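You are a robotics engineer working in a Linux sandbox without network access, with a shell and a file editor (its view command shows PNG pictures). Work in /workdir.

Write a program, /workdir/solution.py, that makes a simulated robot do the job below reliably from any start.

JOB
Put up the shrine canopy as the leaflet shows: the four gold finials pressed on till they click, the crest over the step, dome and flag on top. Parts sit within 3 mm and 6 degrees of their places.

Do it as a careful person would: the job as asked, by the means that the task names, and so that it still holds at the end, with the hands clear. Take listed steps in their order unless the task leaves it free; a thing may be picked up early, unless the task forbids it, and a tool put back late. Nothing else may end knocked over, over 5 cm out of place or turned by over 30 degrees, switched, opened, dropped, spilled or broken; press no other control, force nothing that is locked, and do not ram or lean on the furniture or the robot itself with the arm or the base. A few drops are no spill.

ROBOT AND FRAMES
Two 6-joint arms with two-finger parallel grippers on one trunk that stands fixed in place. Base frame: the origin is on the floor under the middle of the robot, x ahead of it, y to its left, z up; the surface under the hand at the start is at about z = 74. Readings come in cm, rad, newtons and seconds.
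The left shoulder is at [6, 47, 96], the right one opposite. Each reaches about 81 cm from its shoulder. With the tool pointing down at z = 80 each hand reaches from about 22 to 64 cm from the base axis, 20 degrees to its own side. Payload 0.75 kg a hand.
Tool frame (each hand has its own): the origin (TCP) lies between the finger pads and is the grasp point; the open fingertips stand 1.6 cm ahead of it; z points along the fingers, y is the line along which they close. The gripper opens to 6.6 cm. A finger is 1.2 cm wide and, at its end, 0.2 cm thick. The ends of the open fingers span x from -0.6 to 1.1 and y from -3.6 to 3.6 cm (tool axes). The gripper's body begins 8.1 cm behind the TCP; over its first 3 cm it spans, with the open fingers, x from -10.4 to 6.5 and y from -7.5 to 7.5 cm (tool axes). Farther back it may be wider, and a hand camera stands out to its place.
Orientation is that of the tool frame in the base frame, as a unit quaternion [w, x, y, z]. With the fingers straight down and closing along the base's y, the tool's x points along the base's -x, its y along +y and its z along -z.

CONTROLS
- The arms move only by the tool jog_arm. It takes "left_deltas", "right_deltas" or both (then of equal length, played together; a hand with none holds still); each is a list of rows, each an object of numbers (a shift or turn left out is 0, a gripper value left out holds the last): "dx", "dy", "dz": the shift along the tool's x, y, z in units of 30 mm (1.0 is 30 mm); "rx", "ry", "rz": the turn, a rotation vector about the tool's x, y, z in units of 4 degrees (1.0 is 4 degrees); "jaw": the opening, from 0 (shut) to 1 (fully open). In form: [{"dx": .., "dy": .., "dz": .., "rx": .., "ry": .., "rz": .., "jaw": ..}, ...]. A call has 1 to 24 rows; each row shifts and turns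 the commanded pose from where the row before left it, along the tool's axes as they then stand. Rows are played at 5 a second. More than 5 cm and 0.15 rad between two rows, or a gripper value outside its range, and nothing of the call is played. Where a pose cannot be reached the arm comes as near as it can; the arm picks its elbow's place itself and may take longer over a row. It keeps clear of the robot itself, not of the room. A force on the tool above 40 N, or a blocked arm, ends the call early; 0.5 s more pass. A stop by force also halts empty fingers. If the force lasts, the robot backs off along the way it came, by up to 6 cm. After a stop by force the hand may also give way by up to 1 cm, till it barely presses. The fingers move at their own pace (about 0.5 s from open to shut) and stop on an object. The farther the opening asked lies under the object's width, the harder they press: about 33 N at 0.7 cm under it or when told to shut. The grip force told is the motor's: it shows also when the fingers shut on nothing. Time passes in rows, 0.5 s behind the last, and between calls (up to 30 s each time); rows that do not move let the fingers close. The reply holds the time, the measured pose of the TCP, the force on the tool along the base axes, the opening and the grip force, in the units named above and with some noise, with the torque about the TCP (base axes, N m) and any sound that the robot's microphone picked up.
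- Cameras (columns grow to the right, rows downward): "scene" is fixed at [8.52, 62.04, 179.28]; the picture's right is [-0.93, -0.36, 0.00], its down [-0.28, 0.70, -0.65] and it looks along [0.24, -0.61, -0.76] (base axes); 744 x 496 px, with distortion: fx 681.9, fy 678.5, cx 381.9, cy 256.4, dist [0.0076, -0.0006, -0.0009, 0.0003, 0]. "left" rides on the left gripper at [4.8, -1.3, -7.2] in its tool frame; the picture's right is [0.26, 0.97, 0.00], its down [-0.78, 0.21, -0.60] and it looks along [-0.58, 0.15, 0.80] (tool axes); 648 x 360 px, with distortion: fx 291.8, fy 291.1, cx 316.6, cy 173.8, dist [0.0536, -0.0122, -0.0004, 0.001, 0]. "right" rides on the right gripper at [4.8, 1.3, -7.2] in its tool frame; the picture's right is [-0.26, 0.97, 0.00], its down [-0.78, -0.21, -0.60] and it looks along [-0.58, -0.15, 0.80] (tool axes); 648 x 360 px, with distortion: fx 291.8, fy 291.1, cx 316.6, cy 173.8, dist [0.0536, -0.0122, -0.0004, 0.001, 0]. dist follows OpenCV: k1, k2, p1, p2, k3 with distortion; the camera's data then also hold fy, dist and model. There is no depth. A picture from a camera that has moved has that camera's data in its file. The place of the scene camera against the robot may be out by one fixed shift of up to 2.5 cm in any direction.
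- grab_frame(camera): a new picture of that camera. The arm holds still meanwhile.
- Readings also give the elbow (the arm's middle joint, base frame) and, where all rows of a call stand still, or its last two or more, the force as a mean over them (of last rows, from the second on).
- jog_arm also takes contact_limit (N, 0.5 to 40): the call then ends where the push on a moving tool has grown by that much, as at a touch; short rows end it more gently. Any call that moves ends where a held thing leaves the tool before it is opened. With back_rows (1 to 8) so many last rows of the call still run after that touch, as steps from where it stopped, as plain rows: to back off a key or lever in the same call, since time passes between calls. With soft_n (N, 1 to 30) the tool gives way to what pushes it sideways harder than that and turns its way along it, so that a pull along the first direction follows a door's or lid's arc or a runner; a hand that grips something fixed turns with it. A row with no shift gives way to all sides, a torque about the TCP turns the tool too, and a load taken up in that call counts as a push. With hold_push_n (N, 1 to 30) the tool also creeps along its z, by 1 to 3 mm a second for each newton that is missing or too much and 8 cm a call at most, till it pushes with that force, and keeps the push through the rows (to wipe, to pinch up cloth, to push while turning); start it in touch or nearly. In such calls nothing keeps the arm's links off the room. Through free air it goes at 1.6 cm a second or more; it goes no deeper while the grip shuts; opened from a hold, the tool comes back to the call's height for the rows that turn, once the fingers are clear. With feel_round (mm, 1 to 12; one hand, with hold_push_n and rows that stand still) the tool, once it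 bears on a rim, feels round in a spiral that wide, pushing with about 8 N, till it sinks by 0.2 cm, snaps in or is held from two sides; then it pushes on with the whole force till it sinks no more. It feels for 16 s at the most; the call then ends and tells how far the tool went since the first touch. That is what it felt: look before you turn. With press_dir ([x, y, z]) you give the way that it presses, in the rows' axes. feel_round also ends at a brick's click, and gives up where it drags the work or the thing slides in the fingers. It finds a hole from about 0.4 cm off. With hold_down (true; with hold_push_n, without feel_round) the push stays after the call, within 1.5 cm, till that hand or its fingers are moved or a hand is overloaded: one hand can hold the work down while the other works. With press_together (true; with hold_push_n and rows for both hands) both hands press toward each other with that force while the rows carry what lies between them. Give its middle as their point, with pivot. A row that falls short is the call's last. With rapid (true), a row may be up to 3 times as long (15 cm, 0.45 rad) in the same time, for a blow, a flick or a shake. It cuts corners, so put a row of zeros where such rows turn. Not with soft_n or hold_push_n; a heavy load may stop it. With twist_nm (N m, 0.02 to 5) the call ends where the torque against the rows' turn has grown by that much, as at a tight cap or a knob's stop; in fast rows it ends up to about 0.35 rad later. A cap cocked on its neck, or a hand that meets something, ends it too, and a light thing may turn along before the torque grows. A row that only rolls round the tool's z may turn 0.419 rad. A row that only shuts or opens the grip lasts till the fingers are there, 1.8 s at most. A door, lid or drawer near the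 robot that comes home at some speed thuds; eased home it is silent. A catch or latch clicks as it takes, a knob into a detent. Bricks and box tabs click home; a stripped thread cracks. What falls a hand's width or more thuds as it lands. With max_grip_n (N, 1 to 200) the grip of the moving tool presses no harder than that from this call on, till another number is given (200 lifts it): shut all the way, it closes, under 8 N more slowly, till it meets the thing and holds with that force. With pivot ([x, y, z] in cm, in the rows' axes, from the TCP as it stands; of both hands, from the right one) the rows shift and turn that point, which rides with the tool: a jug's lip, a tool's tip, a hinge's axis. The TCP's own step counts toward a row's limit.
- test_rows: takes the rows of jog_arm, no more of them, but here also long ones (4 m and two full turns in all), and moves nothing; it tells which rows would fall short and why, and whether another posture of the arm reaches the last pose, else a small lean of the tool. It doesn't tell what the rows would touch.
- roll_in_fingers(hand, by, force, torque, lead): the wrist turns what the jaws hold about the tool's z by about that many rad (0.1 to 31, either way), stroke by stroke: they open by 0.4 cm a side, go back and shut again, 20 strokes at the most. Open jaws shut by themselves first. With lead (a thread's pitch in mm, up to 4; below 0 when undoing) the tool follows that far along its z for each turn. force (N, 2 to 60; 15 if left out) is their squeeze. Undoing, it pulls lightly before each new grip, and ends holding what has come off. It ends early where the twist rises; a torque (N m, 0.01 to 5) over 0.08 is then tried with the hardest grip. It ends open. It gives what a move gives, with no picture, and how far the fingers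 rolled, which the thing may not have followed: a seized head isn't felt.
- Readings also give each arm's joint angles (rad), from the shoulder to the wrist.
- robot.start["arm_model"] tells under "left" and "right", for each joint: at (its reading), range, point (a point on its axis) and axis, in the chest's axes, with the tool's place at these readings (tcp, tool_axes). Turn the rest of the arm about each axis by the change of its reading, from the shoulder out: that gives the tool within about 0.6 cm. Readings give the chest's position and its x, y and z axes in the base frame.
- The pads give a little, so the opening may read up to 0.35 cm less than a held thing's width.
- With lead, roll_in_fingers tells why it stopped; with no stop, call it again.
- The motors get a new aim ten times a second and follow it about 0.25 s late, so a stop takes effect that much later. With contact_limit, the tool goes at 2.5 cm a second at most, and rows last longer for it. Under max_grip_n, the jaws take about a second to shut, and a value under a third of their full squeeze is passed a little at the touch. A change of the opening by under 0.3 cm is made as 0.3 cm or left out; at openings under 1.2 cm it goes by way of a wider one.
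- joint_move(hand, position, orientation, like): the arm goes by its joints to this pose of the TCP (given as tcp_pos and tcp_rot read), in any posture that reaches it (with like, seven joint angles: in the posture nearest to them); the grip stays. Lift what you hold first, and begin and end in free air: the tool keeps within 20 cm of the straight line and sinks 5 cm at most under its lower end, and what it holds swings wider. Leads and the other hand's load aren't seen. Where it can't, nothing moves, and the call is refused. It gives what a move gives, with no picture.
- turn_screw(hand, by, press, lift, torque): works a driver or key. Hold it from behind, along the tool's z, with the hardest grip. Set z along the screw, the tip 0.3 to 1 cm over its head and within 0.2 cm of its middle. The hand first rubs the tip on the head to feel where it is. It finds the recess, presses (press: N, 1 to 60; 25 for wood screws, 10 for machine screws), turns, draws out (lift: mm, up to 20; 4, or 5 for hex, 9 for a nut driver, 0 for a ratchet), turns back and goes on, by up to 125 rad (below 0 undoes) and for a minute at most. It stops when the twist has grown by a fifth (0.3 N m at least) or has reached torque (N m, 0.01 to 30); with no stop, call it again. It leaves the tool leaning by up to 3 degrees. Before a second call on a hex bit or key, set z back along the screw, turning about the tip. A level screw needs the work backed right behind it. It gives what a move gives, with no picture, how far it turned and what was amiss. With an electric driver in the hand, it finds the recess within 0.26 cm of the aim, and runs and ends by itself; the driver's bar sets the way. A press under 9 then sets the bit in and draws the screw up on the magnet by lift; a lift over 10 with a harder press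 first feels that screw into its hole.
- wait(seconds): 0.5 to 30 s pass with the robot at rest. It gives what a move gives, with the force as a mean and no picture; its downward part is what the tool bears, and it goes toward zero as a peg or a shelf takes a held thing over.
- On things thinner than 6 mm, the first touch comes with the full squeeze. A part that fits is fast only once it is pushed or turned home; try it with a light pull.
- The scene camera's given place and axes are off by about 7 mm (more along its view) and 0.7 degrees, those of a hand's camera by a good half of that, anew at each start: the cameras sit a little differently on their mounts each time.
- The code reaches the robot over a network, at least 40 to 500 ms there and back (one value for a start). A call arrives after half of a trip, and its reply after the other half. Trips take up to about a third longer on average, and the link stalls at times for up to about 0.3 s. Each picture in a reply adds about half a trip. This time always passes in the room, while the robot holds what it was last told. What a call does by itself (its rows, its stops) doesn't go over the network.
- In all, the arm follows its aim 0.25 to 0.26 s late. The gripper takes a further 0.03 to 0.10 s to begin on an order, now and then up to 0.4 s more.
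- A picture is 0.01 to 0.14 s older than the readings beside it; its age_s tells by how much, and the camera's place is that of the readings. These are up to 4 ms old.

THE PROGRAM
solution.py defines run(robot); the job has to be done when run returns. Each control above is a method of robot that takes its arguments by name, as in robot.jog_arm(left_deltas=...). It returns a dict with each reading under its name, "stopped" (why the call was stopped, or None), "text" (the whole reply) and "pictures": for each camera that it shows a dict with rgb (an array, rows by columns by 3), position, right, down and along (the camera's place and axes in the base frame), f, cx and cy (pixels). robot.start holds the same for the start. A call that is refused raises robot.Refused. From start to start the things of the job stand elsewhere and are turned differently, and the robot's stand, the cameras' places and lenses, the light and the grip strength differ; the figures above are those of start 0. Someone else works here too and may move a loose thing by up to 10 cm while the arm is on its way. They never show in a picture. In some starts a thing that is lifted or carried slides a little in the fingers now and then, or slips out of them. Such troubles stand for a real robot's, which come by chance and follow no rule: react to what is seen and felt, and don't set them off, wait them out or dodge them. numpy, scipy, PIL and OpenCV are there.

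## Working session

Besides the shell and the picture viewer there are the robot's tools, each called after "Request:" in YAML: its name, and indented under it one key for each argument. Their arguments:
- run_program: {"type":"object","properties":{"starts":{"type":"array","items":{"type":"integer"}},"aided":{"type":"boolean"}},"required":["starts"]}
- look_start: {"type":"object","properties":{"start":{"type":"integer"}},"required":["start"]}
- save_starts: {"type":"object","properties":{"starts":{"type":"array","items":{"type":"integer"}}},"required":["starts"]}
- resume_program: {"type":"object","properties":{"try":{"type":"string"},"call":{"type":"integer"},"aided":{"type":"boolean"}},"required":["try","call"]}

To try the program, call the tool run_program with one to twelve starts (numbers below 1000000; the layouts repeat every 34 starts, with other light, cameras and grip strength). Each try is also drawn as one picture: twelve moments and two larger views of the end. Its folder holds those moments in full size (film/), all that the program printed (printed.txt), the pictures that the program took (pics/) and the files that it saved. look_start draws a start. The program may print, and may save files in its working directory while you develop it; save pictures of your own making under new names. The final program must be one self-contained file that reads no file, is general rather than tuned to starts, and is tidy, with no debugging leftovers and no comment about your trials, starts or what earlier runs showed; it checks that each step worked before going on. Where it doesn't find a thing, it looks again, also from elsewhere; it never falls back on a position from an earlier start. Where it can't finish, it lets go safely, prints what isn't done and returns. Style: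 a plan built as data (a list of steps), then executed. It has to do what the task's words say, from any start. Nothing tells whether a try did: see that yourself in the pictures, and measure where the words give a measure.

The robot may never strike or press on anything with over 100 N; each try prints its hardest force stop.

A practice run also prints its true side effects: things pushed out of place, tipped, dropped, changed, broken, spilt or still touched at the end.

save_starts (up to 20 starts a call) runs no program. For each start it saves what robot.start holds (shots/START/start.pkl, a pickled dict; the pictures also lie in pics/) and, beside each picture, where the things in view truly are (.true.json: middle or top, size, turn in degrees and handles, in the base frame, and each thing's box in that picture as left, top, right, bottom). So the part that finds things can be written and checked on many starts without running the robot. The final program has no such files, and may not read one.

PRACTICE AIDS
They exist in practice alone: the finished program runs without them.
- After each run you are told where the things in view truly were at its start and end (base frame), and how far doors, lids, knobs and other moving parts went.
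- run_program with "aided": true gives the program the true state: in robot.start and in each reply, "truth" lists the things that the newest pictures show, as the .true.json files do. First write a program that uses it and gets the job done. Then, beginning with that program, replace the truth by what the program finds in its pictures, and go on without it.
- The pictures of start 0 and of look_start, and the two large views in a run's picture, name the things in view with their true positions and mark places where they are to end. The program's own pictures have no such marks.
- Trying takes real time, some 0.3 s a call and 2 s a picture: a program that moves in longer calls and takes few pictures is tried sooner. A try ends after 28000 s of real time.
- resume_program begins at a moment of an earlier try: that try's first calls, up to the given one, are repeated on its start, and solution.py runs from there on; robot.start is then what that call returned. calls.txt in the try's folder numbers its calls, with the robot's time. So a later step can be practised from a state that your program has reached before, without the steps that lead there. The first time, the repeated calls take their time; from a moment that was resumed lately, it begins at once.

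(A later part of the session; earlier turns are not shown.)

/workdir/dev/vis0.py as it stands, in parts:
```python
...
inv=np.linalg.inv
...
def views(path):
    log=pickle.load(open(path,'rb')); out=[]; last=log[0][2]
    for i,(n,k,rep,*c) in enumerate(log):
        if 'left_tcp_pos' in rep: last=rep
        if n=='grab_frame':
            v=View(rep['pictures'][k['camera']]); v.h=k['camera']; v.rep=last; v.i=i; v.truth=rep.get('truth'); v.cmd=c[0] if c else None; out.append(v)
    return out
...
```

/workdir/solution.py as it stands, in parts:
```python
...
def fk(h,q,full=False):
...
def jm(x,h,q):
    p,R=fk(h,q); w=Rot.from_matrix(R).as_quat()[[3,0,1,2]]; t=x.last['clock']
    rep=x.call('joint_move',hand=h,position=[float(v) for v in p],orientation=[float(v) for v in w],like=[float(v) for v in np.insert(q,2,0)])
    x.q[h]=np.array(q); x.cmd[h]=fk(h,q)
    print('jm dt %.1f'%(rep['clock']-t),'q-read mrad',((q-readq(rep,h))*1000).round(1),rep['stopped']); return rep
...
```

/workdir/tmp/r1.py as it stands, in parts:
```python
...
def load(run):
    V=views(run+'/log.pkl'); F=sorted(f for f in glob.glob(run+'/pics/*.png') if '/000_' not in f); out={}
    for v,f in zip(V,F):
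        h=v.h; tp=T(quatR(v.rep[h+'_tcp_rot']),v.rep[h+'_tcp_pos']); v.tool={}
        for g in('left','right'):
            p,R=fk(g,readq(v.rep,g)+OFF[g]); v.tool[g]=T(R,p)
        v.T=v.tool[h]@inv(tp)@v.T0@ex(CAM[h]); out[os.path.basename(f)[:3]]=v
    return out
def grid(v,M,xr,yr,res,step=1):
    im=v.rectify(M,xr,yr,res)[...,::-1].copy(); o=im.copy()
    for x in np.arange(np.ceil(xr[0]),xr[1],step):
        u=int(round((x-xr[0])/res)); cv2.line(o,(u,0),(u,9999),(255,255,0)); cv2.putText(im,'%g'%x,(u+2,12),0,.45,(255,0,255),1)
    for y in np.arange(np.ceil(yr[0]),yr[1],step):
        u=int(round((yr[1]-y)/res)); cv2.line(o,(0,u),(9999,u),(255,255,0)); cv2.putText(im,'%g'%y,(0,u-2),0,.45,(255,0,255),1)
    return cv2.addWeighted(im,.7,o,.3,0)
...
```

View /workdir/tmp/m2.png

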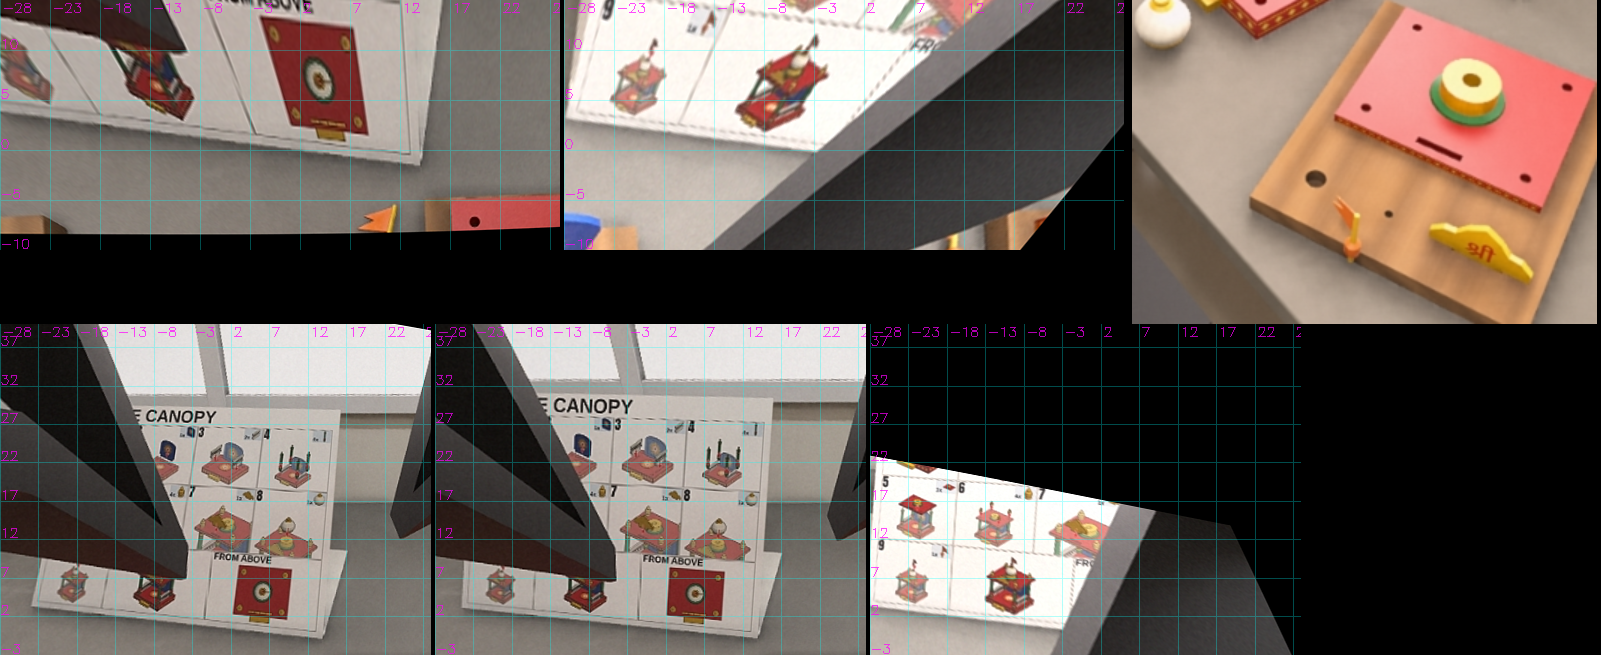

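```bash
cd /workdir
mkdir -p src && cat > src/00_head.py <<'E'
"""Put up the shrine canopy with two arms and their hand cameras.

The program keeps a model of the table: every part as a few convex pieces, and a
Kalman filter over their poses and the errors of both arms, fed by the edges in each
picture. Grasps, hand-overs and paths are planned in that model. The job itself is the
list PLAN at the end of the file. Lengths are in cm, angles in rad unless noted.
"""
from dataclasses import dataclass
from itertools import product

import cv2
import numpy as np
from numpy.linalg import inv, norm
from scipy.spatial.transform import Rotation

cv2.setNumThreads(1)
RNG = np.random.default_rng(0)
DEG = np.pi / 180
TABLE = 74.0
HANDS = ("left", "right")
OTHER = {"left": "right", "right": "left"}


class Trouble(Exception):
    """A step did not go as planned; it may be tried again."""


E
cat > src/10_maths.py <<'E'
# ---------------------------------------------------------------- poses and kinematics

def turn(axis, angle):
    """Pose(s) turned about a coordinate axis (0, 1, 2 for x, y, z)."""
    angle = np.asarray(angle, float)
    i, j = (axis + 1) % 3, (axis + 2) % 3
    pose = np.tile(np.eye(4), angle.shape + (1, 1))
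    pose[..., i, i] = pose[..., j, j] = np.cos(angle)
    pose[..., j, i] = np.sin(angle)
    pose[..., i, j] = -np.sin(angle)
    return pose


def shift(x, y=None, z=None):
    """Pose(s) shifted by a vector, or by three coordinates."""
    vector = np.asarray(x, float) if y is None else np.stack(np.broadcast_arrays(x, y, z), -1)
    pose = np.tile(np.eye(4), vector.shape[:-1] + (1, 1))
    pose[..., :3, 3] = vector
    return pose


def from_twist(twist):
    pose = shift(twist[:3])
    pose[:3, :3] = Rotation.from_rotvec(twist[3:]).as_matrix()
    return pose


def to_twist(pose):
    return np.r_[pose[:3, 3], Rotation.from_matrix(pose[:3, :3]).as_rotvec()]


def apply(pose, points):
    """Points (n, 3) moved by a pose, or by each of a stack of poses."""
    return np.asarray(points) @ pose[..., :3, :3].swapaxes(-1, -2) + pose[..., None, :3, 3]


def adjoint(pose):
    """Maps a twist in the pose's own frame to the same twist in the outer frame."""
    rot, out = pose[:3, :3], np.zeros((6, 6))
    out[:3, :3] = out[3:, 3:] = rot
    out[:3, 3:] = np.cross(pose[:3, 3], rot.T).T
    return out


def unit(vector):
    return vector / (norm(vector, axis=-1, keepdims=True) + 1e-12)


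def wrap(angle):
    return (angle + np.pi) % (2 * np.pi) - np.pi


def heading(vector):
    return np.arctan2(vector[..., 1], vector[..., 0])


def lean_of(pose):
    return np.arccos(np.clip(pose[..., 2, 2], -1, 1))


SHOULDER = {"left": np.array([6.0, 47.0, 96.0]), "right": np.array([6.0, -47.0, 96.0])}
MIRROR = {"left": np.array([-1, 1, 1, -1, 1, -1]), "right": np.ones(6)}
JOINT_AXES = (2, 1, 1, 2, 1, 2)
UPPER_ARM, FOREARM, HAND_LENGTH = np.array([5.955, 0.0, 30.0]), 30.0, 19.974
JOINT_LOW = np.array([-3.05, -1.81, 0.2, -3.05, -1.83, -3.05])
JOINT_HIGH = np.array([3.05, 1.22, 3.1, 3.05, 2.19, 3.05])


def links(hand, joints):
    """Frames of the six joints, and last that of the tool, for joint angles (..., 6)."""
    joints = np.asarray(joints) * MIRROR[hand]
    steps = (SHOULDER[hand], (0, 0, 0), UPPER_ARM, (0, 0, FOREARM), (0, 0, 0), (0, 0, 0))
    frames, frame = [], np.eye(4)
    for k, (step, axis) in enumerate(zip(steps, JOINT_AXES)):
        frame = frame @ shift(step) @ turn(axis, joints[..., k])
        frames.append(frame)
    return frames + [frame @ shift(0, 0, HAND_LENGTH)]


def forward(hand, joints):
    return links(hand, joints)[-1]


def jacobian(hand, joints):
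    """Twist of the tool, in its own frame, for each joint's turn."""
    frames = links(hand, joints)
    back = inv(frames[-1])
    columns = [adjoint(back @ frame)[:, 3 + axis] for frame, axis in zip(frames, JOINT_AXES)]
    return np.array(columns).T * MIRROR[hand]


def inverse(hand, tool, flip=False):
    """Joint angles (elbow up) for tool poses, and the reach that is left to the wrist."""
    wrist = tool[..., :3, 3] - HAND_LENGTH * tool[..., :3, 2] - SHOULDER[hand]
    upper, crook = norm(UPPER_ARM), np.arctan2(UPPER_ARM[0], UPPER_ARM[2])
    span = norm(wrist, axis=-1)
    bend = np.arccos(np.clip((span ** 2 - upper ** 2 - FOREARM ** 2) / (2 * upper * FOREARM), -1, 1))
    waist = heading(wrist)
    pitch = (np.arctan2(norm(wrist[..., :2], axis=-1), wrist[..., 2]) - crook
             - np.arctan2(FOREARM * np.sin(bend), upper + FOREARM * np.cos(bend)))
    rest = turn(1, -pitch - bend - crook) @ turn(2, -waist) @ tool
    roll, nod = heading(rest[..., :3, 2]), lean_of(rest)
    spin = np.arctan2(rest[..., 2, 1], -rest[..., 2, 0])
    half = np.where(flip, np.pi, 0.0)
    joints = [waist, pitch, bend + crook, wrap(roll + half), np.where(flip, -nod, nod), wrap(spin + half)]
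    return np.stack(joints, -1) * MIRROR[hand], upper + FOREARM - span


E
cat > src/20_shapes.py <<'E'
# ---------------------------------------------------------------- shapes of the things

ANY, RED, ORANGE, YELLOW, GREEN, BLUE, WOOD, WHITE, DARK, ROBOT = range(10)
SIDES = 20


@dataclass
class Piece:
    """A convex piece between two polygons.

    Its kind tells which edges show: all ("flat"), rims and outline ("round"), only the
    upper polygon ("print", which has no bulk) or none ("blank").
    """
    lower: np.ndarray
    upper: np.ndarray
    colour: int
    kind: str = "flat"


def ring(radius, z, x=0.0, y=0.0):
    angle = np.arange(SIDES) * 2 * np.pi / SIDES
    return np.c_[x + 1.005 * radius * np.cos(angle), y + 1.005 * radius * np.sin(angle), np.full(SIDES, z)]


def square(x0, x1, y0, y1, z):
    return np.array([(x0, y0, z), (x1, y0, z), (x1, y1, z), (x0, y1, z)], float)


def box(x0, x1, y0, y1, z0, z1, colour, kind="flat"):
    return [Piece(square(x0, x1, y0, y1, z0), square(x0, x1, y0, y1, z1), colour, kind)]


def lathe(start, *steps):
    """Turned body from a start (radius, z) and steps (radius, z, colour)."""
    points = [start] + [step[:2] for step in steps]
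    return [Piece(ring(*a), ring(*b), step[2], "round")
            for a, b, step in zip(points, points[1:], steps) if b[1] > a[1]]


def plate(outline, colour, half=0.3, kind="flat"):
    """Upright plate with a convex outline of (x, z) points."""
    faces = [np.array([(x, y, z) for x, z in outline], float) for y in (half, -half)]
    return [Piece(*faces, colour, kind)]


def mirrored(half):
    return list(half) + [(-x, z) for x, z in reversed(half) if x]


def spot(x, y, z, radius, colour=DARK):
    return [Piece(ring(radius, z, x, y), ring(radius, z + 0.004, x, y), colour, "print")]


def slot(x, y, z, length, width):
    return box(x - length / 2, x + length / 2, y - width / 2, y + width / 2, z, z + 0.004, DARK, "print")


def moved(pieces, pose):
    return [Piece(apply(pose, p.lower), apply(pose, p.upper), p.colour, p.kind) for p in pieces]


class Shape:
    """Pieces made ready for ray casts, distance tests and edge tracking."""

    def __init__(self, pieces):
        self.pieces = pieces
        self.corners = np.vstack([np.vstack([p.lower, p.upper]) for p in pieces])
        self.colours = np.array([p.colour for p in pieces])
        self.solid = np.array([p.kind != "print" for p in pieces])
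        self.planes = np.zeros((len(pieces), SIDES + 2, 4))
        self.balls = np.zeros((len(pieces), 4))
        marks = [np.zeros((0, 9))]
        for k, piece in enumerate(pieces):
            a, b = piece.lower, piece.upper
            n, middle = len(a), (a.mean(0) + b.mean(0)) / 2
            along_a, along_b = np.roll(a, -1, 0) - a, np.roll(b, -1, 0) - b
            caps = [np.cross(c, np.roll(c, -1, 0)).sum(0) for c in (a, b)]
            normals = unit(np.vstack([np.cross(along_a + along_b, b - a), caps]))
            anchors = np.vstack([a, a[0], b[0]])
            normals *= np.sign(((anchors - middle) * normals).sum(1))[:, None]
            planes = np.c_[normals, (normals * anchors).sum(1)]
            self.planes[k] = planes[np.minimum(np.arange(SIDES + 2), n + 1)]
            self.balls[k] = *middle, norm(np.vstack([a, b]) - middle, axis=1).max()
            edges = [(b[i], along_b[i], i, n + 1, 0) for i in range(n) if piece.kind != "blank"]
            if piece.kind in ("flat", "round"):
                edges += [(a[i], along_a[i], i, n, 0) for i in range(n)]
                edges += [(a[i], b[i] - a[i], i, (i - 1) % n, piece.kind == "round") for i in range(n)]
            for start, along, one, two, smooth in edges:
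                count = int(np.clip(norm(along) / 0.4, 1, 30))
                points = start + np.outer((np.arange(count) + 0.5) / count, along)
                rest = [*unit(along), k * (SIDES + 2) + one, k * (SIDES + 2) + two, smooth]
                marks.append(np.c_[points, np.tile(rest, (count, 1))])
        marks = np.vstack(marks)
        self.points, self.tangents = marks[:, :3], marks[:, 3:6]
        self.faces, self.smooth = marks[:, 6:8].astype(int), marks[:, 8] > 0
        self.middle = (self.corners.min(0) + self.corners.max(0)) / 2
        self.radius = norm(self.corners - self.middle, axis=1).max()


# Parts have their origin where they seat, x to the right, y to the back and z up.
CORNERS = [(-7.4, 5.9), (7.4, 5.9), (-7.4, -5.9), (7.4, -5.9)]
TRAY_TOP, PLINTH_TOP, PILLAR_TOP, ROOF_TOP, HUB_TOP, DOME_TOP = 2.0, 2.8, 12.0, 1.0, 3.4, 5.0
UPRIGHT = turn(0, 90 * DEG)
LEAFLET_FACE = turn(0, 62 * DEG)

SHAPES = {name: Shape(pieces) for name, pieces in {
    "plinth": box(-9.5, 9.5, -8, 8, 0, PLINTH_TOP - 0.01, ANY)
    + box(-9.5, 9.5, -8, 8, PLINTH_TOP - 0.01, PLINTH_TOP, RED)
    + box(-3.5, 3.5, -9.8, -8, 0, 1.4, YELLOW)
    + [p for x, y in CORNERS for p in spot(x, y, PLINTH_TOP, 0.64)]
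    + slot(0, 5.9, PLINTH_TOP, 10.08, 0.68)
    + slot(-7.4, 0, PLINTH_TOP, 0.68, 6.48) + slot(7.4, 0, PLINTH_TOP, 0.68, 6.48)
    + [Piece(ring(3.2, PLINTH_TOP), ring(3.2, PLINTH_TOP + 0.004), ANY, "blank")],
    "roof": box(-9.5, 9.5, -8, 8, 0, ROOF_TOP - 0.01, ANY)
    + box(-9.5, 9.5, -8, 8, ROOF_TOP - 0.01, ROOF_TOP, RED)
    + lathe((3.3, ROOF_TOP), (3.3, 1.3, GREEN), (2.5, 1.5, GREEN), (2.5, HUB_TOP, YELLOW))
    + [p for x, y in CORNERS for p in spot(x, y, ROOF_TOP, 0.44)]
    + slot(0, -6.8, ROOF_TOP, 4.08, 0.68) + spot(0, 0, HUB_TOP, 0.84),
    "screen": plate(mirrored([(6, 0)] + [(6 * np.cos(a), 8.2 + 2.6 * np.sin(a))
                                         for a in np.arange(5) * 18 * DEG] + [(0, 10.8)]), BLUE)
    + plate(mirrored([(5, -1.4), (5, 0)]), BLUE)
    + [Piece(*(apply(shift(0, y, 5.4) @ UPRIGHT, ring(3.9, 0)) for y in (-0.3, -0.304)), ANY, "blank")]
    + moved(spot(0, 0, 0.305, 0.48, RED), shift(0, 0, 5.4) @ UPRIGHT),
    "railing": plate(mirrored([(4.4, 2.6), (4.4, 3.8)]), WHITE) + plate(mirrored([(4.4, 0), (4.4, 0.8)]), WHITE)
    + plate(mirrored([(3.2, -1.4), (3.2, 0)]), WHITE) + plate(mirrored([(4.15, 0.8), (4.15, 2.6)]), ANY, 0.25, "blank"),
    "crest": plate(mirrored([(4.2, 0), (4.2, 1.0), (3.2, 2.0), (2.2, 2.1)]), YELLOW)
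    + plate(mirrored([(2.2, 2.1), (1.3, 3.3), (0, 4.2)]), YELLOW) + plate(mirrored([(2, -1), (2, 0)]), YELLOW),
    "pillar": lathe((0.45, -1.4), (0.6, -1.25, GREEN), (0.6, 0, GREEN), (1.1, 0, GREEN), (1.1, 1.2, GREEN),
                    (0.85, 1.55, YELLOW), (1.1, 1.95, YELLOW), (1.05, 2.7, RED), (0.75, 3.55, RED),
                    (0.95, 3.9, YELLOW), (0.84, 4.25, YELLOW), (0.82, 9.5, GREEN), (0.97, 9.8, YELLOW),
                    (0.75, 10.1, YELLOW), (0.9, 10.7, RED), (1.1, 11.3, GREEN), (1.1, PILLAR_TOP, GREEN),
                    (0.4, PILLAR_TOP, YELLOW), (0.4, 14.0, YELLOW), (0.22, 14.2, YELLOW)),
    "finial": lathe((0.95, 0), *[(r, z, YELLOW) for r, z in (
        (0.95, 0.3), (0.75, 0.45), (1.05, 0.9), (1.05, 1.75), (0.45, 2.3), (0.65, 2.5), (0.05, 3.4))]),
    "dome": lathe((0.65, -1.2), (0.8, -1.05, YELLOW), (0.8, 0, YELLOW), (2.3, 0, YELLOW), (2.3, 0.3, YELLOW),
                  (2.65, 0.9, WHITE), (2.72, 1.7, WHITE), (2.5, 2.6, WHITE), (1.9, 3.4, WHITE), (1.2, 4.0, WHITE),
                  (0.75, 4.4, YELLOW), (0.9, 4.75, YELLOW), (0.9, DOME_TOP, YELLOW)) + spot(0, 0, DOME_TOP, 0.3),
    "flag": lathe((0.26, -1.4), (0.26, 0, YELLOW), (0.65, 0, ORANGE), (0.65, 1.6, ORANGE),
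                  (0.26, 1.6, YELLOW), (0.26, 5.5, YELLOW))
    + plate([(0.2, 2.5), (3.3, 2.4), (1.9, 3.5), (0.2, 3.9)], ORANGE, 0.06)
    + plate([(0.2, 3.9), (1.9, 3.5), (2.8, 3.75), (0.2, 5.2)], ORANGE, 0.06),
    "tray": box(-12, 12, -14, 14, 0, TRAY_TOP, WOOD),
    "leaflet": moved(box(-21, 21, 0, 32, -0.3, 0, WHITE, "blank")
                     + box(8.6, 16.4, 2.1, 8.8, 0, 0.01, RED, "print"), LEAFLET_FACE),
}.items()}

# Where the parts come in the two trays, relative to the tray's top.
PARTS_TRAY = ([("screen", 0, 11)] + [("railing", x, -3.5) for x in (-6, 6)]
              + [(name, x, y) for name, y in (("pillar", 4), ("finial", -10.5)) for x in (-8.4, -2.8, 2.8, 8.4)])
ROOF_TRAY = [("roof", 0, 5), ("crest", 6.6, -9.5)]

# The gripper in the tool frame; the finger is the one at +y, with the jaws shut.
FINGER = ([Piece(square(-0.65, 0.7, 0, 0.3, 1.65), square(-3.3, 2.4, 0.1, 2.7, -4.5), ROBOT, "blank")]
          + box(-3.3, 2.7, 0.1, 2.7, -7.3, -4.5, ROBOT, "blank"))
FINGERS = [Shape(FINGER), Shape(moved(FINGER, np.diag([1.0, -1.0, 1.0, 1.0])))]
PALM = Shape(box(-4.3, 1.9, -7.5, 7.5, -9.9, -7.3, ROBOT, "blank") + box(-10.4, -4.3, -2.3, 2.3, -14, -8.8, ROBOT, "blank")
             + box(-4.5, 3.0, -3.0, 3.0, -22.5, -9.9, ROBOT, "blank") + box(1.9, 6.5, -2.6, 2.6, -9.3, -7.0, ROBOT, "blank"))
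ARM = Shape(box(-2.6, 2.6, -2.6, 2.6, -FOREARM, 0, ROBOT, "blank"))


E
cat > src/30_vision.py <<'E'
# ---------------------------------------------------------------- pictures

def colour_table():
    """For each RGB value (32 levels a channel), how well it fits each colour class."""
    levels = (np.indices((32, 32, 32)).reshape(3, -1).T * 8 + 4).astype(np.float32) / 255
    hue, sat, val = cv2.cvtColor(levels[None], cv2.COLOR_RGB2HSV)[0].T

    def above(value, edge, soft):
        return np.clip((value - edge) / soft + 0.5, 0, 1)

    def hues(low, high, soft=6):
        off = np.abs((hue - (low + high) / 2 + 180) % 360 - 180)
        return above(-off, (low - high) / 2, soft)

    table = np.ones((10, len(hue)), np.float32)
    table[RED] = hues(-22, 13) * above(sat, 0.16, 0.1) * above(val, 0.33, 0.15)
    table[ORANGE] = hues(12, 36) * above(sat, 0.5, 0.15) * above(val, 0.45, 0.15)
    table[YELLOW] = hues(33, 68) * above(sat, 0.3, 0.15) * above(val, 0.25, 0.1)
    table[GREEN] = hues(80, 170, 15) * above(sat, 0.14, 0.1) * above(val, 0.1, 0.06)
    table[BLUE] = hues(200, 255, 15) * above(sat, 0.25, 0.15) * above(val, 0.14, 0.08)
    table[WOOD] = hues(13, 38) * above(sat, 0.2, 0.1) * above(-sat, -0.66, 0.1) * above(val, 0.2, 0.1)
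    table[WHITE] = above(-sat, -0.24, 0.12) * above(val, 0.36, 0.1)
    table[DARK] = above(-val, -0.62, 0.2)
    table[ROBOT] = above(-val, -0.33, 0.1) * above(-sat * val, -0.09, 0.05)
    return table


COLOUR_TABLE = colour_table()


def colour_code(rgb):
    level = np.minimum(rgb, 255).astype(np.int32) >> 3
    return level[..., 0] << 10 | level[..., 1] << 5 | level[..., 2]


class Lens:
    """Projection of a hand camera, and its given place in the tool frame."""

    def __init__(self, picture, tool):
        self.focal = np.array([picture["f"], picture.get("fy", picture["f"])])
        self.centre = np.array([picture["cx"], picture["cy"]])
        self.dist = np.array(picture.get("dist", np.zeros(5)), float)
        self.size = np.array(picture["rgb"].shape[1::-1])
        self.mount = inv(tool) @ camera_pose(picture)

    def project(self, points):
        flat = np.clip(points[..., :2] / np.maximum(points[..., 2:], 1e-3), -1.6, 1.6)
        x, y = flat[..., 0], flat[..., 1]
        r2, (k1, k2, p1, p2) = x * x + y * y, self.dist[:4]
        gain = 1 + k1 * r2 + k2 * r2 * r2 + 2 * p1 * y + 2 * p2 * x
        return np.stack([x * gain + p2 * r2, y * gain + p1 * r2], -1) * self.focal + self.centre

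    def rays(self, pixels):
        """Directions, scaled to a depth of 1."""
        rays = np.c_[(pixels - self.centre) / self.focal, np.ones(len(pixels))]
        for _ in range(4):
            rays[:, :2] += (pixels - self.project(rays)) / self.focal
        return rays

    def inside(self, pixels, border=4):
        return ((pixels > border) & (pixels < self.size - 1 - border)).all(-1)


def camera_pose(picture):
    left, _, right = np.linalg.svd(np.array([picture["right"], picture["down"], picture["along"]], float).T)
    pose = shift(picture["position"])
    pose[:3, :3] = left @ right
    return pose


class View:
    """A picture, with its colour cast taken out by the grey that it shows."""

    def __init__(self, hand, lens, rgb, joints):
        self.hand, self.lens, self.joints = hand, lens, joints
        some = rgb[::4, ::4].reshape(-1, 3).astype(np.float32)
        top, low = some.max(1), some.min(1)
        grey = some[(top - low < 0.24 * top) & (low > 80) & (top < 235)]
        gain = np.ones(3, np.float32)
        if len(grey) > 300:
            gain = np.median(grey.mean(1, keepdims=True) / grey, axis=0)
        self.image = rgb.astype(np.float32) * gain
        self.codes = colour_code(cv2.blur(self.image, (2, 2), anchor=(0, 0)))

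    def sample(self, pixels):
        return cv2.remap(self.image, pixels.astype(np.float32), None, cv2.INTER_LINEAR,
                         borderMode=cv2.BORDER_REPLICATE)

    def find_edges(self, pixels, normals, sides, reach):
        """Offsets along the normals to edges between the expected colours; NaN if none."""
        steps = np.arange(-2 * int(reach.max() + 4), 2 * int(reach.max() + 4) + 1) / 2
        line = pixels[:, None] + steps[:, None] * normals[:, None]
        along = normals[:, None, ::-1] * (0.8, -0.8)
        profile = (self.sample(line - along) + self.sample(line) + self.sample(line + along)) / 3
        codes, offsets = colour_code(profile), steps[4:-4]
        contrast = norm(profile[:, 6:-2] - profile[:, 2:-6], axis=2)
        fit = np.ones(contrast.shape, np.float32)
        for colour, here, there in ((sides[:, :1], codes[:, :-8], codes[:, 8:]),
                                    (sides[:, 1:], codes[:, 8:], codes[:, :-8])):
            fit *= COLOUR_TABLE[np.where(colour == ROBOT, ANY, colour), here]
            fit *= 1 - np.isin(colour, (RED, YELLOW, GREEN, BLUE)) * 0.8 * COLOUR_TABLE[colour, there]
            fit *= 1 - np.isin(colour, (ANY, WHITE)) * COLOUR_TABLE[ROBOT, here]
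        nearness = np.exp(-0.5 * (offsets / reach[:, None]) ** 2) * (np.abs(offsets) <= reach[:, None])
        best, rows = (contrast * fit * nearness).argmax(1), np.arange(len(pixels))
        window = profile[rows[:, None], best[:, None] + np.arange(9)]
        step = window[:, -1] - window[:, 0]
        share = ((window - window[:, :1]) * step[:, None]).sum(2) / ((step * step).sum(1, keepdims=True) + 1e-6)
        fine = 1.75 - 0.5 * share[:, 1:-1].sum(1)
        good = (contrast[rows, best] > 10) & (fit[rows, best] > 0.15) & (np.abs(fine) < 1.0)
        return np.where(good, offsets[best] + fine, np.nan)


class Scene:
    """Placed shapes, pooled for ray casts from the origin and for distance tests."""

    def __init__(self, placed):
        planes, balls = [], []
        for shape, pose in placed:
            normals = shape.planes[..., :3] @ pose[:3, :3].T
            planes.append(np.dstack([normals, shape.planes[..., 3] + normals @ pose[:3, 3]]))
            balls.append(np.c_[apply(pose, shape.balls[:, :3]), shape.balls[:, 3]])
        self.planes, self.balls = np.vstack(planes).astype(np.float32), np.vstack(balls).astype(np.float32)
        self.colours = np.concatenate([shape.colours for shape, _ in placed])
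        self.solid = np.concatenate([shape.solid for shape, _ in placed])
        self.owners = np.concatenate([np.full(len(shape.colours), k) for k, (shape, _) in enumerate(placed)])

    def cast(self, rays):
        """For each ray: its multiple at the first hit, the colour there and whose it is."""
        rays = rays.astype(np.float32)
        gap = (self.balls[:, :3] ** 2).sum(1) - self.balls[:, 3] ** 2
        ray, piece = np.nonzero(unit(rays) @ self.balls[:, :3].T >= np.where(gap > 0, np.sqrt(np.abs(gap)), -1e3))
        planes = self.planes[piece]
        slope = np.einsum("pfk,pk->pf", planes[..., :3], rays[ray]) + 1e-12
        cross = planes[..., 3] / slope
        enter, leave = np.where(slope < 0, cross, -np.inf).max(1), np.where(slope > 0, cross, np.inf).min(1)
        hits = np.nonzero((enter < leave) & (enter > 0))[0]
        hits = hits[np.argsort(-enter[hits])]
        depth, colour, owner = np.full(len(rays), np.inf), np.zeros(len(rays), int), np.full(len(rays), -1)
        depth[ray[hits]], colour[ray[hits]] = enter[hits], self.colours[piece[hits]]
        owner[ray[hits]] = self.owners[piece[hits]]
        return depth, colour, owner

    def room(self, balls, limit=3.0):
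        """Least distance from each set of balls (..., n, 4) to the shapes, up to a limit."""
        flat = balls.reshape(-1, 4).astype(np.float32)
        out = np.full(len(flat), limit, np.float32)
        low, high = flat[:, :3].min(0), flat[:, :3].max(0)
        apart = norm(self.balls[:, :3] - np.clip(self.balls[:, :3], low, high), axis=1)
        for owner in np.unique(self.owners[self.solid & (apart < self.balls[:, 3] + flat[:, 3].max() + limit)]):
            mine = np.nonzero(self.solid & (self.owners == owner))[0]
            middle = self.balls[mine, :3].mean(0)
            extent = (norm(self.balls[mine, :3] - middle, axis=1) + self.balls[mine, 3]).max()
            near = np.nonzero(norm(flat[:, :3] - middle, axis=1) < extent + flat[:, 3] + limit)[0]
            some = flat[near]
            for k in mine:
                close = np.nonzero(((some[:, :3] - self.balls[k, :3]) ** 2).sum(1)
                                   < (some[:, 3] + self.balls[k, 3] + limit) ** 2)[0]
                beyond = self.planes[k, :, :3] @ some[close, :3].T - self.planes[k, :, 3:]
                out[near[close]] = np.minimum(out[near[close]], beyond.max(0, initial=-np.inf) - some[close, 3])
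        return out.reshape(balls.shape[:-1]).min(-1)


@dataclass
class Edges:
    """Edge points that a picture should show, in the frames of their things."""
    owners: np.ndarray
    points: np.ndarray
    tangents: np.ndarray
    sides: np.ndarray


def edge_normals(lens, points, tangents):
    along = unit(lens.project(points + 0.01 * tangents) - lens.project(points))
    return along[:, ::-1] * (1, -1)


def visible_edges(lens, placed, tracked):
    """Edges of the first `tracked` shapes, which are placed in the camera's frame."""
    found = []
    for k, (shape, pose) in enumerate(placed[:tracked]):
        planes = shape.planes.reshape(-1, 4)
        front = (planes[:, :3] @ inv(pose)[:3, 3] > planes[:, 3])[shape.faces]
        keep = np.where(shape.smooth, front[:, 0] != front[:, 1], front.any(1))
        points, tangents = shape.points[keep], shape.tangents[keep]
        found.append(np.c_[np.full(len(points), k), points, tangents, apply(pose, points), tangents @ pose[:3, :3].T])
    found = np.vstack(found)
    found = found[(found[:, 9] > 2) & lens.inside(lens.project(found[:, 7:10]))]
    scene = Scene(placed)
    found = found[(1 - scene.cast(found[:, 7:10])[0]) * found[:, 9] < 0.06]
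    cells = (lens.project(found[:, 7:10]) // 3).astype(int) @ (1, 1000)
    found = found[np.unique(cells, return_index=True)[1]]
    normals = edge_normals(lens, found[:, 7:10], found[:, 10:13]) / lens.focal
    rays = (found[:, 7:10] / found[:, 9:10])[:, None] + np.c_[normals, np.zeros(len(found))][:, None] * np.array(
        [-2.4, -0.6, 0.6, 2.4])[:, None]
    depth, colour, owner = (a.reshape(-1, 4) for a in scene.cast(rays.reshape(-1, 3)))
    own = owner == found[:, :1]
    keep = (colour[:, 0] == colour[:, 1]) & (colour[:, 2] == colour[:, 3]) & (own[:, 0] == own[:, 1]) & (own[:, 2] == own[:, 3])
    keep &= (colour[:, 1] != colour[:, 2]) & (own & (colour != ANY)).any(1)
    keep &= ~(~own & (depth < found[:, 9:10] - 1.0)).any(1)
    return Edges(found[keep, 0].astype(int), found[keep, 1:4], found[keep, 4:7], colour[keep, 1:3])


E
cat > src/40_world.py <<'E'
# ---------------------------------------------------------------- the model of the table

def spread(xy, z, lean, yaw):
    """Standard deviations of a pose; the two angles are in degrees."""
    return np.array([xy, xy, z, lean * DEG, lean * DEG, yaw * DEG])


JOINT_SPREAD = np.array([1.0, 1.0, 1.2, 2.0, 2.5, 2.5]) * DEG
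MOUNT_SPREAD = spread(0.35, 0.35, 0.35, 0.35)
WOBBLE_SPREAD = spread(0.07, 0.07, 0.12, 0.12)
MODEL_SPREAD = spread(0.012, 0.015, 0.1, 0.1)
SEATED = spread(0.04, 0.03, 0.5, 0.6)


@dataclass(eq=False)
class Thing:
    """A body in the model. Its pose is relative to its parent: a thing, a hand or None."""
    name: str
    pose: np.ndarray
    parent: object
    index: int
    seen: tuple = (0, 0)
    done: bool = False

    @property
    def shape(self):
        return SHAPES[self.name]

    @property
    def state(self):
        return slice(self.index, self.index + 6)


class World:
    """Kalman filter over the arms' errors and the poses of all things.

    An arm's errors are its joint offsets, its camera's mount, and a small wobble of the
    tool that holds only near the posture in which it was measured.
    """

    def __init__(self, start):
        self.joints, self.gap = {}, {}
        self.read(start)
        self.lens = {h: Lens(start["pictures"][h], forward(h, self.joints[h])) for h in HANDS}
        self.errors = {h: np.zeros((3, 6)) for h in HANDS}
        self.measured_at = dict(self.joints)
        self.cov = np.diag(np.tile(np.r_[JOINT_SPREAD, MOUNT_SPREAD, WOBBLE_SPREAD], 2) ** 2)
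        self.things = []

    def read(self, reply):
        """Take over a reply's readings; the tool's pose is read finer than the joints."""
        for hand in HANDS:
            joints = np.delete(reply[f"{hand}_joint angles"], 2)
            tool = shift(reply[f"{hand}_tcp_pos"])
            tool[:3, :3] = Rotation.from_quat(np.roll(reply[f"{hand}_tcp_rot"], -1)).as_matrix()
            self.joints[hand] = self.refine(hand, joints, tool)
            self.gap[hand] = reply[f"{hand}_finger_gap"]

    @staticmethod
    def refine(hand, joints, tool):
        weight = 1 / spread(0.012, 0.012, 0.04, 0.04)
        matrix = np.vstack([jacobian(hand, joints) * weight[:, None], np.eye(6) / 0.0006])
        miss = to_twist(inv(forward(hand, joints)) @ tool) * weight
        return joints + np.linalg.lstsq(matrix, np.r_[miss, np.zeros(6)], rcond=None)[0]

    # -- poses

    def wobble_kept(self, hand, joints):
        return np.exp(-norm(joints - self.measured_at[hand]) / 0.5)

    def tool(self, hand, joints=None):
        joints = self.joints[hand] if joints is None else joints
        offsets, _, wobble = self.errors[hand]
        return forward(hand, joints + offsets) @ from_twist(wobble * self.wobble_kept(hand, joints))

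    def mount(self, hand):
        return self.lens[hand].mount @ from_twist(self.errors[hand][1])

    def camera(self, view):
        return self.tool(view.hand, view.joints) @ self.mount(view.hand)

    def pose(self, frame):
        if isinstance(frame, Thing):
            return self.pose(frame.parent) @ frame.pose
        return np.eye(4) if frame is None else self.tool(frame)

    def motion(self, frame):
        """Twist of a thing or tool, in the base frame, for each number of the state."""
        if isinstance(frame, Thing):
            matrix = self.motion(frame.parent)
            matrix[:, frame.state] = adjoint(self.pose(frame))
            return matrix
        matrix = np.zeros((6, len(self.cov)))
        if frame is not None:
            at, outer = 18 * HANDS.index(frame), adjoint(self.tool(frame))
            matrix[:, at:at + 6] = outer @ jacobian(frame, self.joints[frame] + self.errors[frame][0])
            matrix[:, at + 12:at + 18] = outer
        return matrix

    def doubt(self, thing, other, point=(0, 0, 0)):
        """Standard deviations, in the thing's axes, of one of its points against another frame."""
        matrix = adjoint(inv(self.pose(thing) @ shift(point))) @ (self.motion(thing) - self.motion(other))
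        return np.sqrt(np.diag(matrix @ self.cov @ matrix.T))

    def family(self, frame):
        """A thing, or what a hand holds, with all that stands on it."""
        members = [frame] if isinstance(frame, Thing) else []
        return members + [m for thing in self.things if thing.parent == frame for m in self.family(thing)]

    def robot_shapes(self, hand):
        tool, half = self.tool(hand), self.gap[hand] / 2
        return [(FINGERS[0], tool @ shift(0, half, 0)), (FINGERS[1], tool @ shift(0, -half, 0)), (PALM, tool),
                (ARM, links(hand, self.joints[hand] + self.errors[hand][0])[3])]

    def placed(self, things):
        return [(thing.shape, self.pose(thing)) for thing in things]

    # -- changes

    def add(self, name, pose, parent, sigma):
        thing = Thing(name, pose, parent, len(self.cov))
        self.cov = np.pad(self.cov, (0, 6))
        self.things.append(thing)
        self.put(thing, pose, parent, sigma)
        return thing

    def put(self, thing, pose, parent, sigma):
        """Forget where the thing was; sigma is in the parent's axes."""
        thing.pose, thing.parent = pose, parent
        self.cov[thing.state] = self.cov[:, thing.state] = 0
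        self.loosen(thing, sigma, self.pose(parent) @ shift(pose[:3, 3]))

    def loosen(self, thing, sigma, frame=None):
        """The thing may have moved by so much in a frame (its own by default)."""
        matrix = np.eye(6) if frame is None else adjoint(inv(self.pose(thing)) @ frame)
        self.cov[thing.state, thing.state] += matrix @ np.diag(sigma ** 2) @ matrix.T

    def attach(self, thing, parent):
        """From now on the thing moves with another parent."""
        self.settle_wobble()
        pose, change = self.pose(thing), np.eye(len(self.cov))
        change[thing.state] = adjoint(inv(pose)) @ (self.motion(thing) - self.motion(parent))
        self.cov = change @ self.cov @ change.T
        thing.pose, thing.parent = inv(self.pose(parent)) @ pose, parent

    def settle_wobble(self):
        for k, hand in enumerate(HANDS):
            kept, part = self.wobble_kept(hand, self.joints[hand]), slice(18 * k + 12, 18 * k + 18)
            self.errors[hand][2] *= kept
            self.cov[part] *= kept
            self.cov[:, part] *= kept
            self.cov[part, part] += np.diag((1.01 - kept ** 2) * WOBBLE_SPREAD ** 2)
            self.measured_at[hand] = self.joints[hand]

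    def snapshot(self):
        return {h: e.copy() for h, e in self.errors.items()}, {t: t.pose for t in self.things}, self.cov.copy()

    def restore(self, snapshot, change=None):
        errors, poses, cov = snapshot
        self.cov = cov.copy()
        change = np.zeros(len(cov)) if change is None else change
        for k, hand in enumerate(HANDS):
            self.errors[hand] = errors[hand] + change[18 * k:18 * k + 18].reshape(3, 6)
        for thing, pose in poses.items():
            thing.pose = pose @ from_twist(change[thing.state])

    # -- measuring

    def in_camera(self, view, things):
        """The things, and after them the robot, as shapes in the camera's frame."""
        back = inv(self.camera(view))
        placed = self.placed(things) + self.robot_shapes(view.hand)[:2] + self.robot_shapes(OTHER[view.hand])
        return [(shape, back @ pose) for shape, pose in placed]

    def update(self, view):
        """Fit the model to a fresh picture. Things that don't match it are left out of the fit."""
        self.settle_wobble()
        prior, left_out = self.snapshot(), {}
        for _ in range(3):
            self.restore(prior)
            seen = self.fit(view, prior, left_out)
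            wrong = {t: n for t, n in seen.items() if n[1] >= 8 and n[0] < 0.3 * n[1]}
            if not wrong:
                break
            left_out.update(wrong)
        for thing in self.things:
            thing.seen = {**seen, **left_out}.get(thing, (0, 0))

    def fit(self, view, prior, left_out):
        """Iterated update; returns (edge points matched, expected) for each thing in view."""
        lens, cov, at = view.lens, prior[2], 18 * HANDS.index(view.hand)
        back = inv(self.camera(view))
        middles = np.array([apply(back @ self.pose(t), [t.shape.middle])[0] for t in self.things]).reshape(-1, 3)
        things = [t for t, m in zip(self.things, middles)
                  if (m[2] * np.array([1.2, 0.7]) + 1.6 * t.shape.radius > np.abs(m[:2])).all()]
        eye = self.motion(view.hand)
        eye[:, at + 6:at + 12] = adjoint(inv(back))
        maps = [adjoint(inv(self.pose(t))) @ (self.motion(t) - eye) for t in things]
        change, seen, drawn, limit = np.zeros(len(cov)), {}, None, 18.0
        while things:
            placed = self.in_camera(view, things)
            poses = np.array([pose for _, pose in placed])
            where = lens.project(apply(poses[:len(things)], [(0, 0, 0), (0, 0, 5), (4, 0, 0)]))
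            if drawn is None or np.abs(where - drawn).max() > 2.5:
                edges, drawn = visible_edges(lens, placed, len(things)), where
            if not len(edges.owners):
                break
            rot = poses[edges.owners, :3, :3]
            points = np.einsum("nij,nj->ni", rot, edges.points) + poses[edges.owners, :3, 3]
            normals = edge_normals(lens, points, np.einsum("nij,nj->ni", rot, edges.tangents))
            pixels = lens.project(points)
            slope = np.stack([((lens.project(points + 0.01 * rot[:, :, k]) - pixels) * normals).sum(1)
                              for k in range(3)], 1) / 0.01
            rows = np.c_[slope, np.cross(edges.points, slope)]
            doubts = np.array([m @ cov @ m.T for m in maps])[edges.owners]
            reach = np.minimum(2 + 2.5 * np.sqrt(np.einsum("ni,nij,nj->n", rows, doubts, rows)), limit)
            offsets = view.find_edges(pixels, normals, edges.sides, reach)
            found, offsets = np.isfinite(offsets), np.nan_to_num(offsets)
            groups = [(k, np.nonzero(edges.owners == k)[0]) for k, t in enumerate(things) if t not in left_out]
            misses, before = offsets.copy(), change
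            for scale in (2.0, 4.0, 5.0):
                noise = np.maximum(0.5, reach / scale)
                weights = found / (noise ** 2 + misses ** 2)
                info, pull = np.zeros_like(cov), np.zeros(len(cov))
                for k, mine in groups:
                    own = rows[mine].T * weights[mine] @ rows[mine]
                    soften = maps[k].T @ inv(np.eye(6) + own * MODEL_SPREAD ** 2)
                    info += soften @ own @ maps[k]
                    pull += soften @ (rows[mine].T @ (weights * offsets)[mine] + own @ maps[k] @ before)
                after = np.linalg.solve(np.eye(len(cov)) + cov @ info, cov)
                change = after @ pull
                steps = np.array([m @ (change - before) for m in maps])
                misses = offsets - (rows * steps[edges.owners]).sum(1)
            self.restore(prior, change)
            self.cov = (after + after.T) / 2
            seen = {things[k]: (int((found & (np.abs(misses) < 1.2))[mine].sum()), len(mine)) for k, mine in groups}
            if limit <= 2.5:
                break
            limit = max(2.5, 0.62 * reach.max())
        return seen


E
cat > dev/build.sh <<'E'
#!/bin/bash
# build.sh [extra files]: concatenates src into lib.py (and, with extras, into solution.py)
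cd /workdir; cat src/*.py > dev/lib.py
cat src/*.py "$@" > solution.py
E
chmod +x dev/build.sh; cat src/*.py > dev/lib.py; cd dev; time python3 -c "
import lib,numpy as np,kin
q=np.array([.3,.2,1.4,.5,1.1,-.7])
for h in lib.HANDS:
    print(np.abs(lib.forward(h,q)[:3,3]-kin.fk(h,q)[0]).max(),lib.inverse(h,lib.forward(h,q)),lib.inverse(h,lib.forward(h,q),True)[0])
    J=lib.jacobian(h,q); R=lib.forward(h,q)[:3,:3]; print(np.abs(np.vstack([R@J[:3],R@J[3:]])-kin.fk(h,q,True)[4]).max())
print({k:len(s.points) for k,s in lib.SHAPES.items()})"
```

```text
0.0 (array([ 0.3,  0.2,  1.4,  0.5,  1.1, -0.7]), np.float64(10.650325230924416)) [ 0.3         0.2         1.4        -2.64159265 -1.1         2.44159265]
1.7763568394002505e-14
0.0 (array([ 0.3,  0.2,  1.4,  0.5,  1.1, -0.7]), np.float64(10.650325230924416)) [ 0.3         0.2         1.4        -2.64159265 -1.1         2.44159265]
1.7763568394002505e-14
{'plinth': 804, 'roof': 934, 'screen': 349, 'railing': 280, 'crest': 203, 'pillar': 1420, 'finial': 480, 'dome': 860, 'flag': 516, 'tray': 260, 'leaflet': 70}
real	0m0.387s
user	0m0.519s
sys	0m0.040s
```

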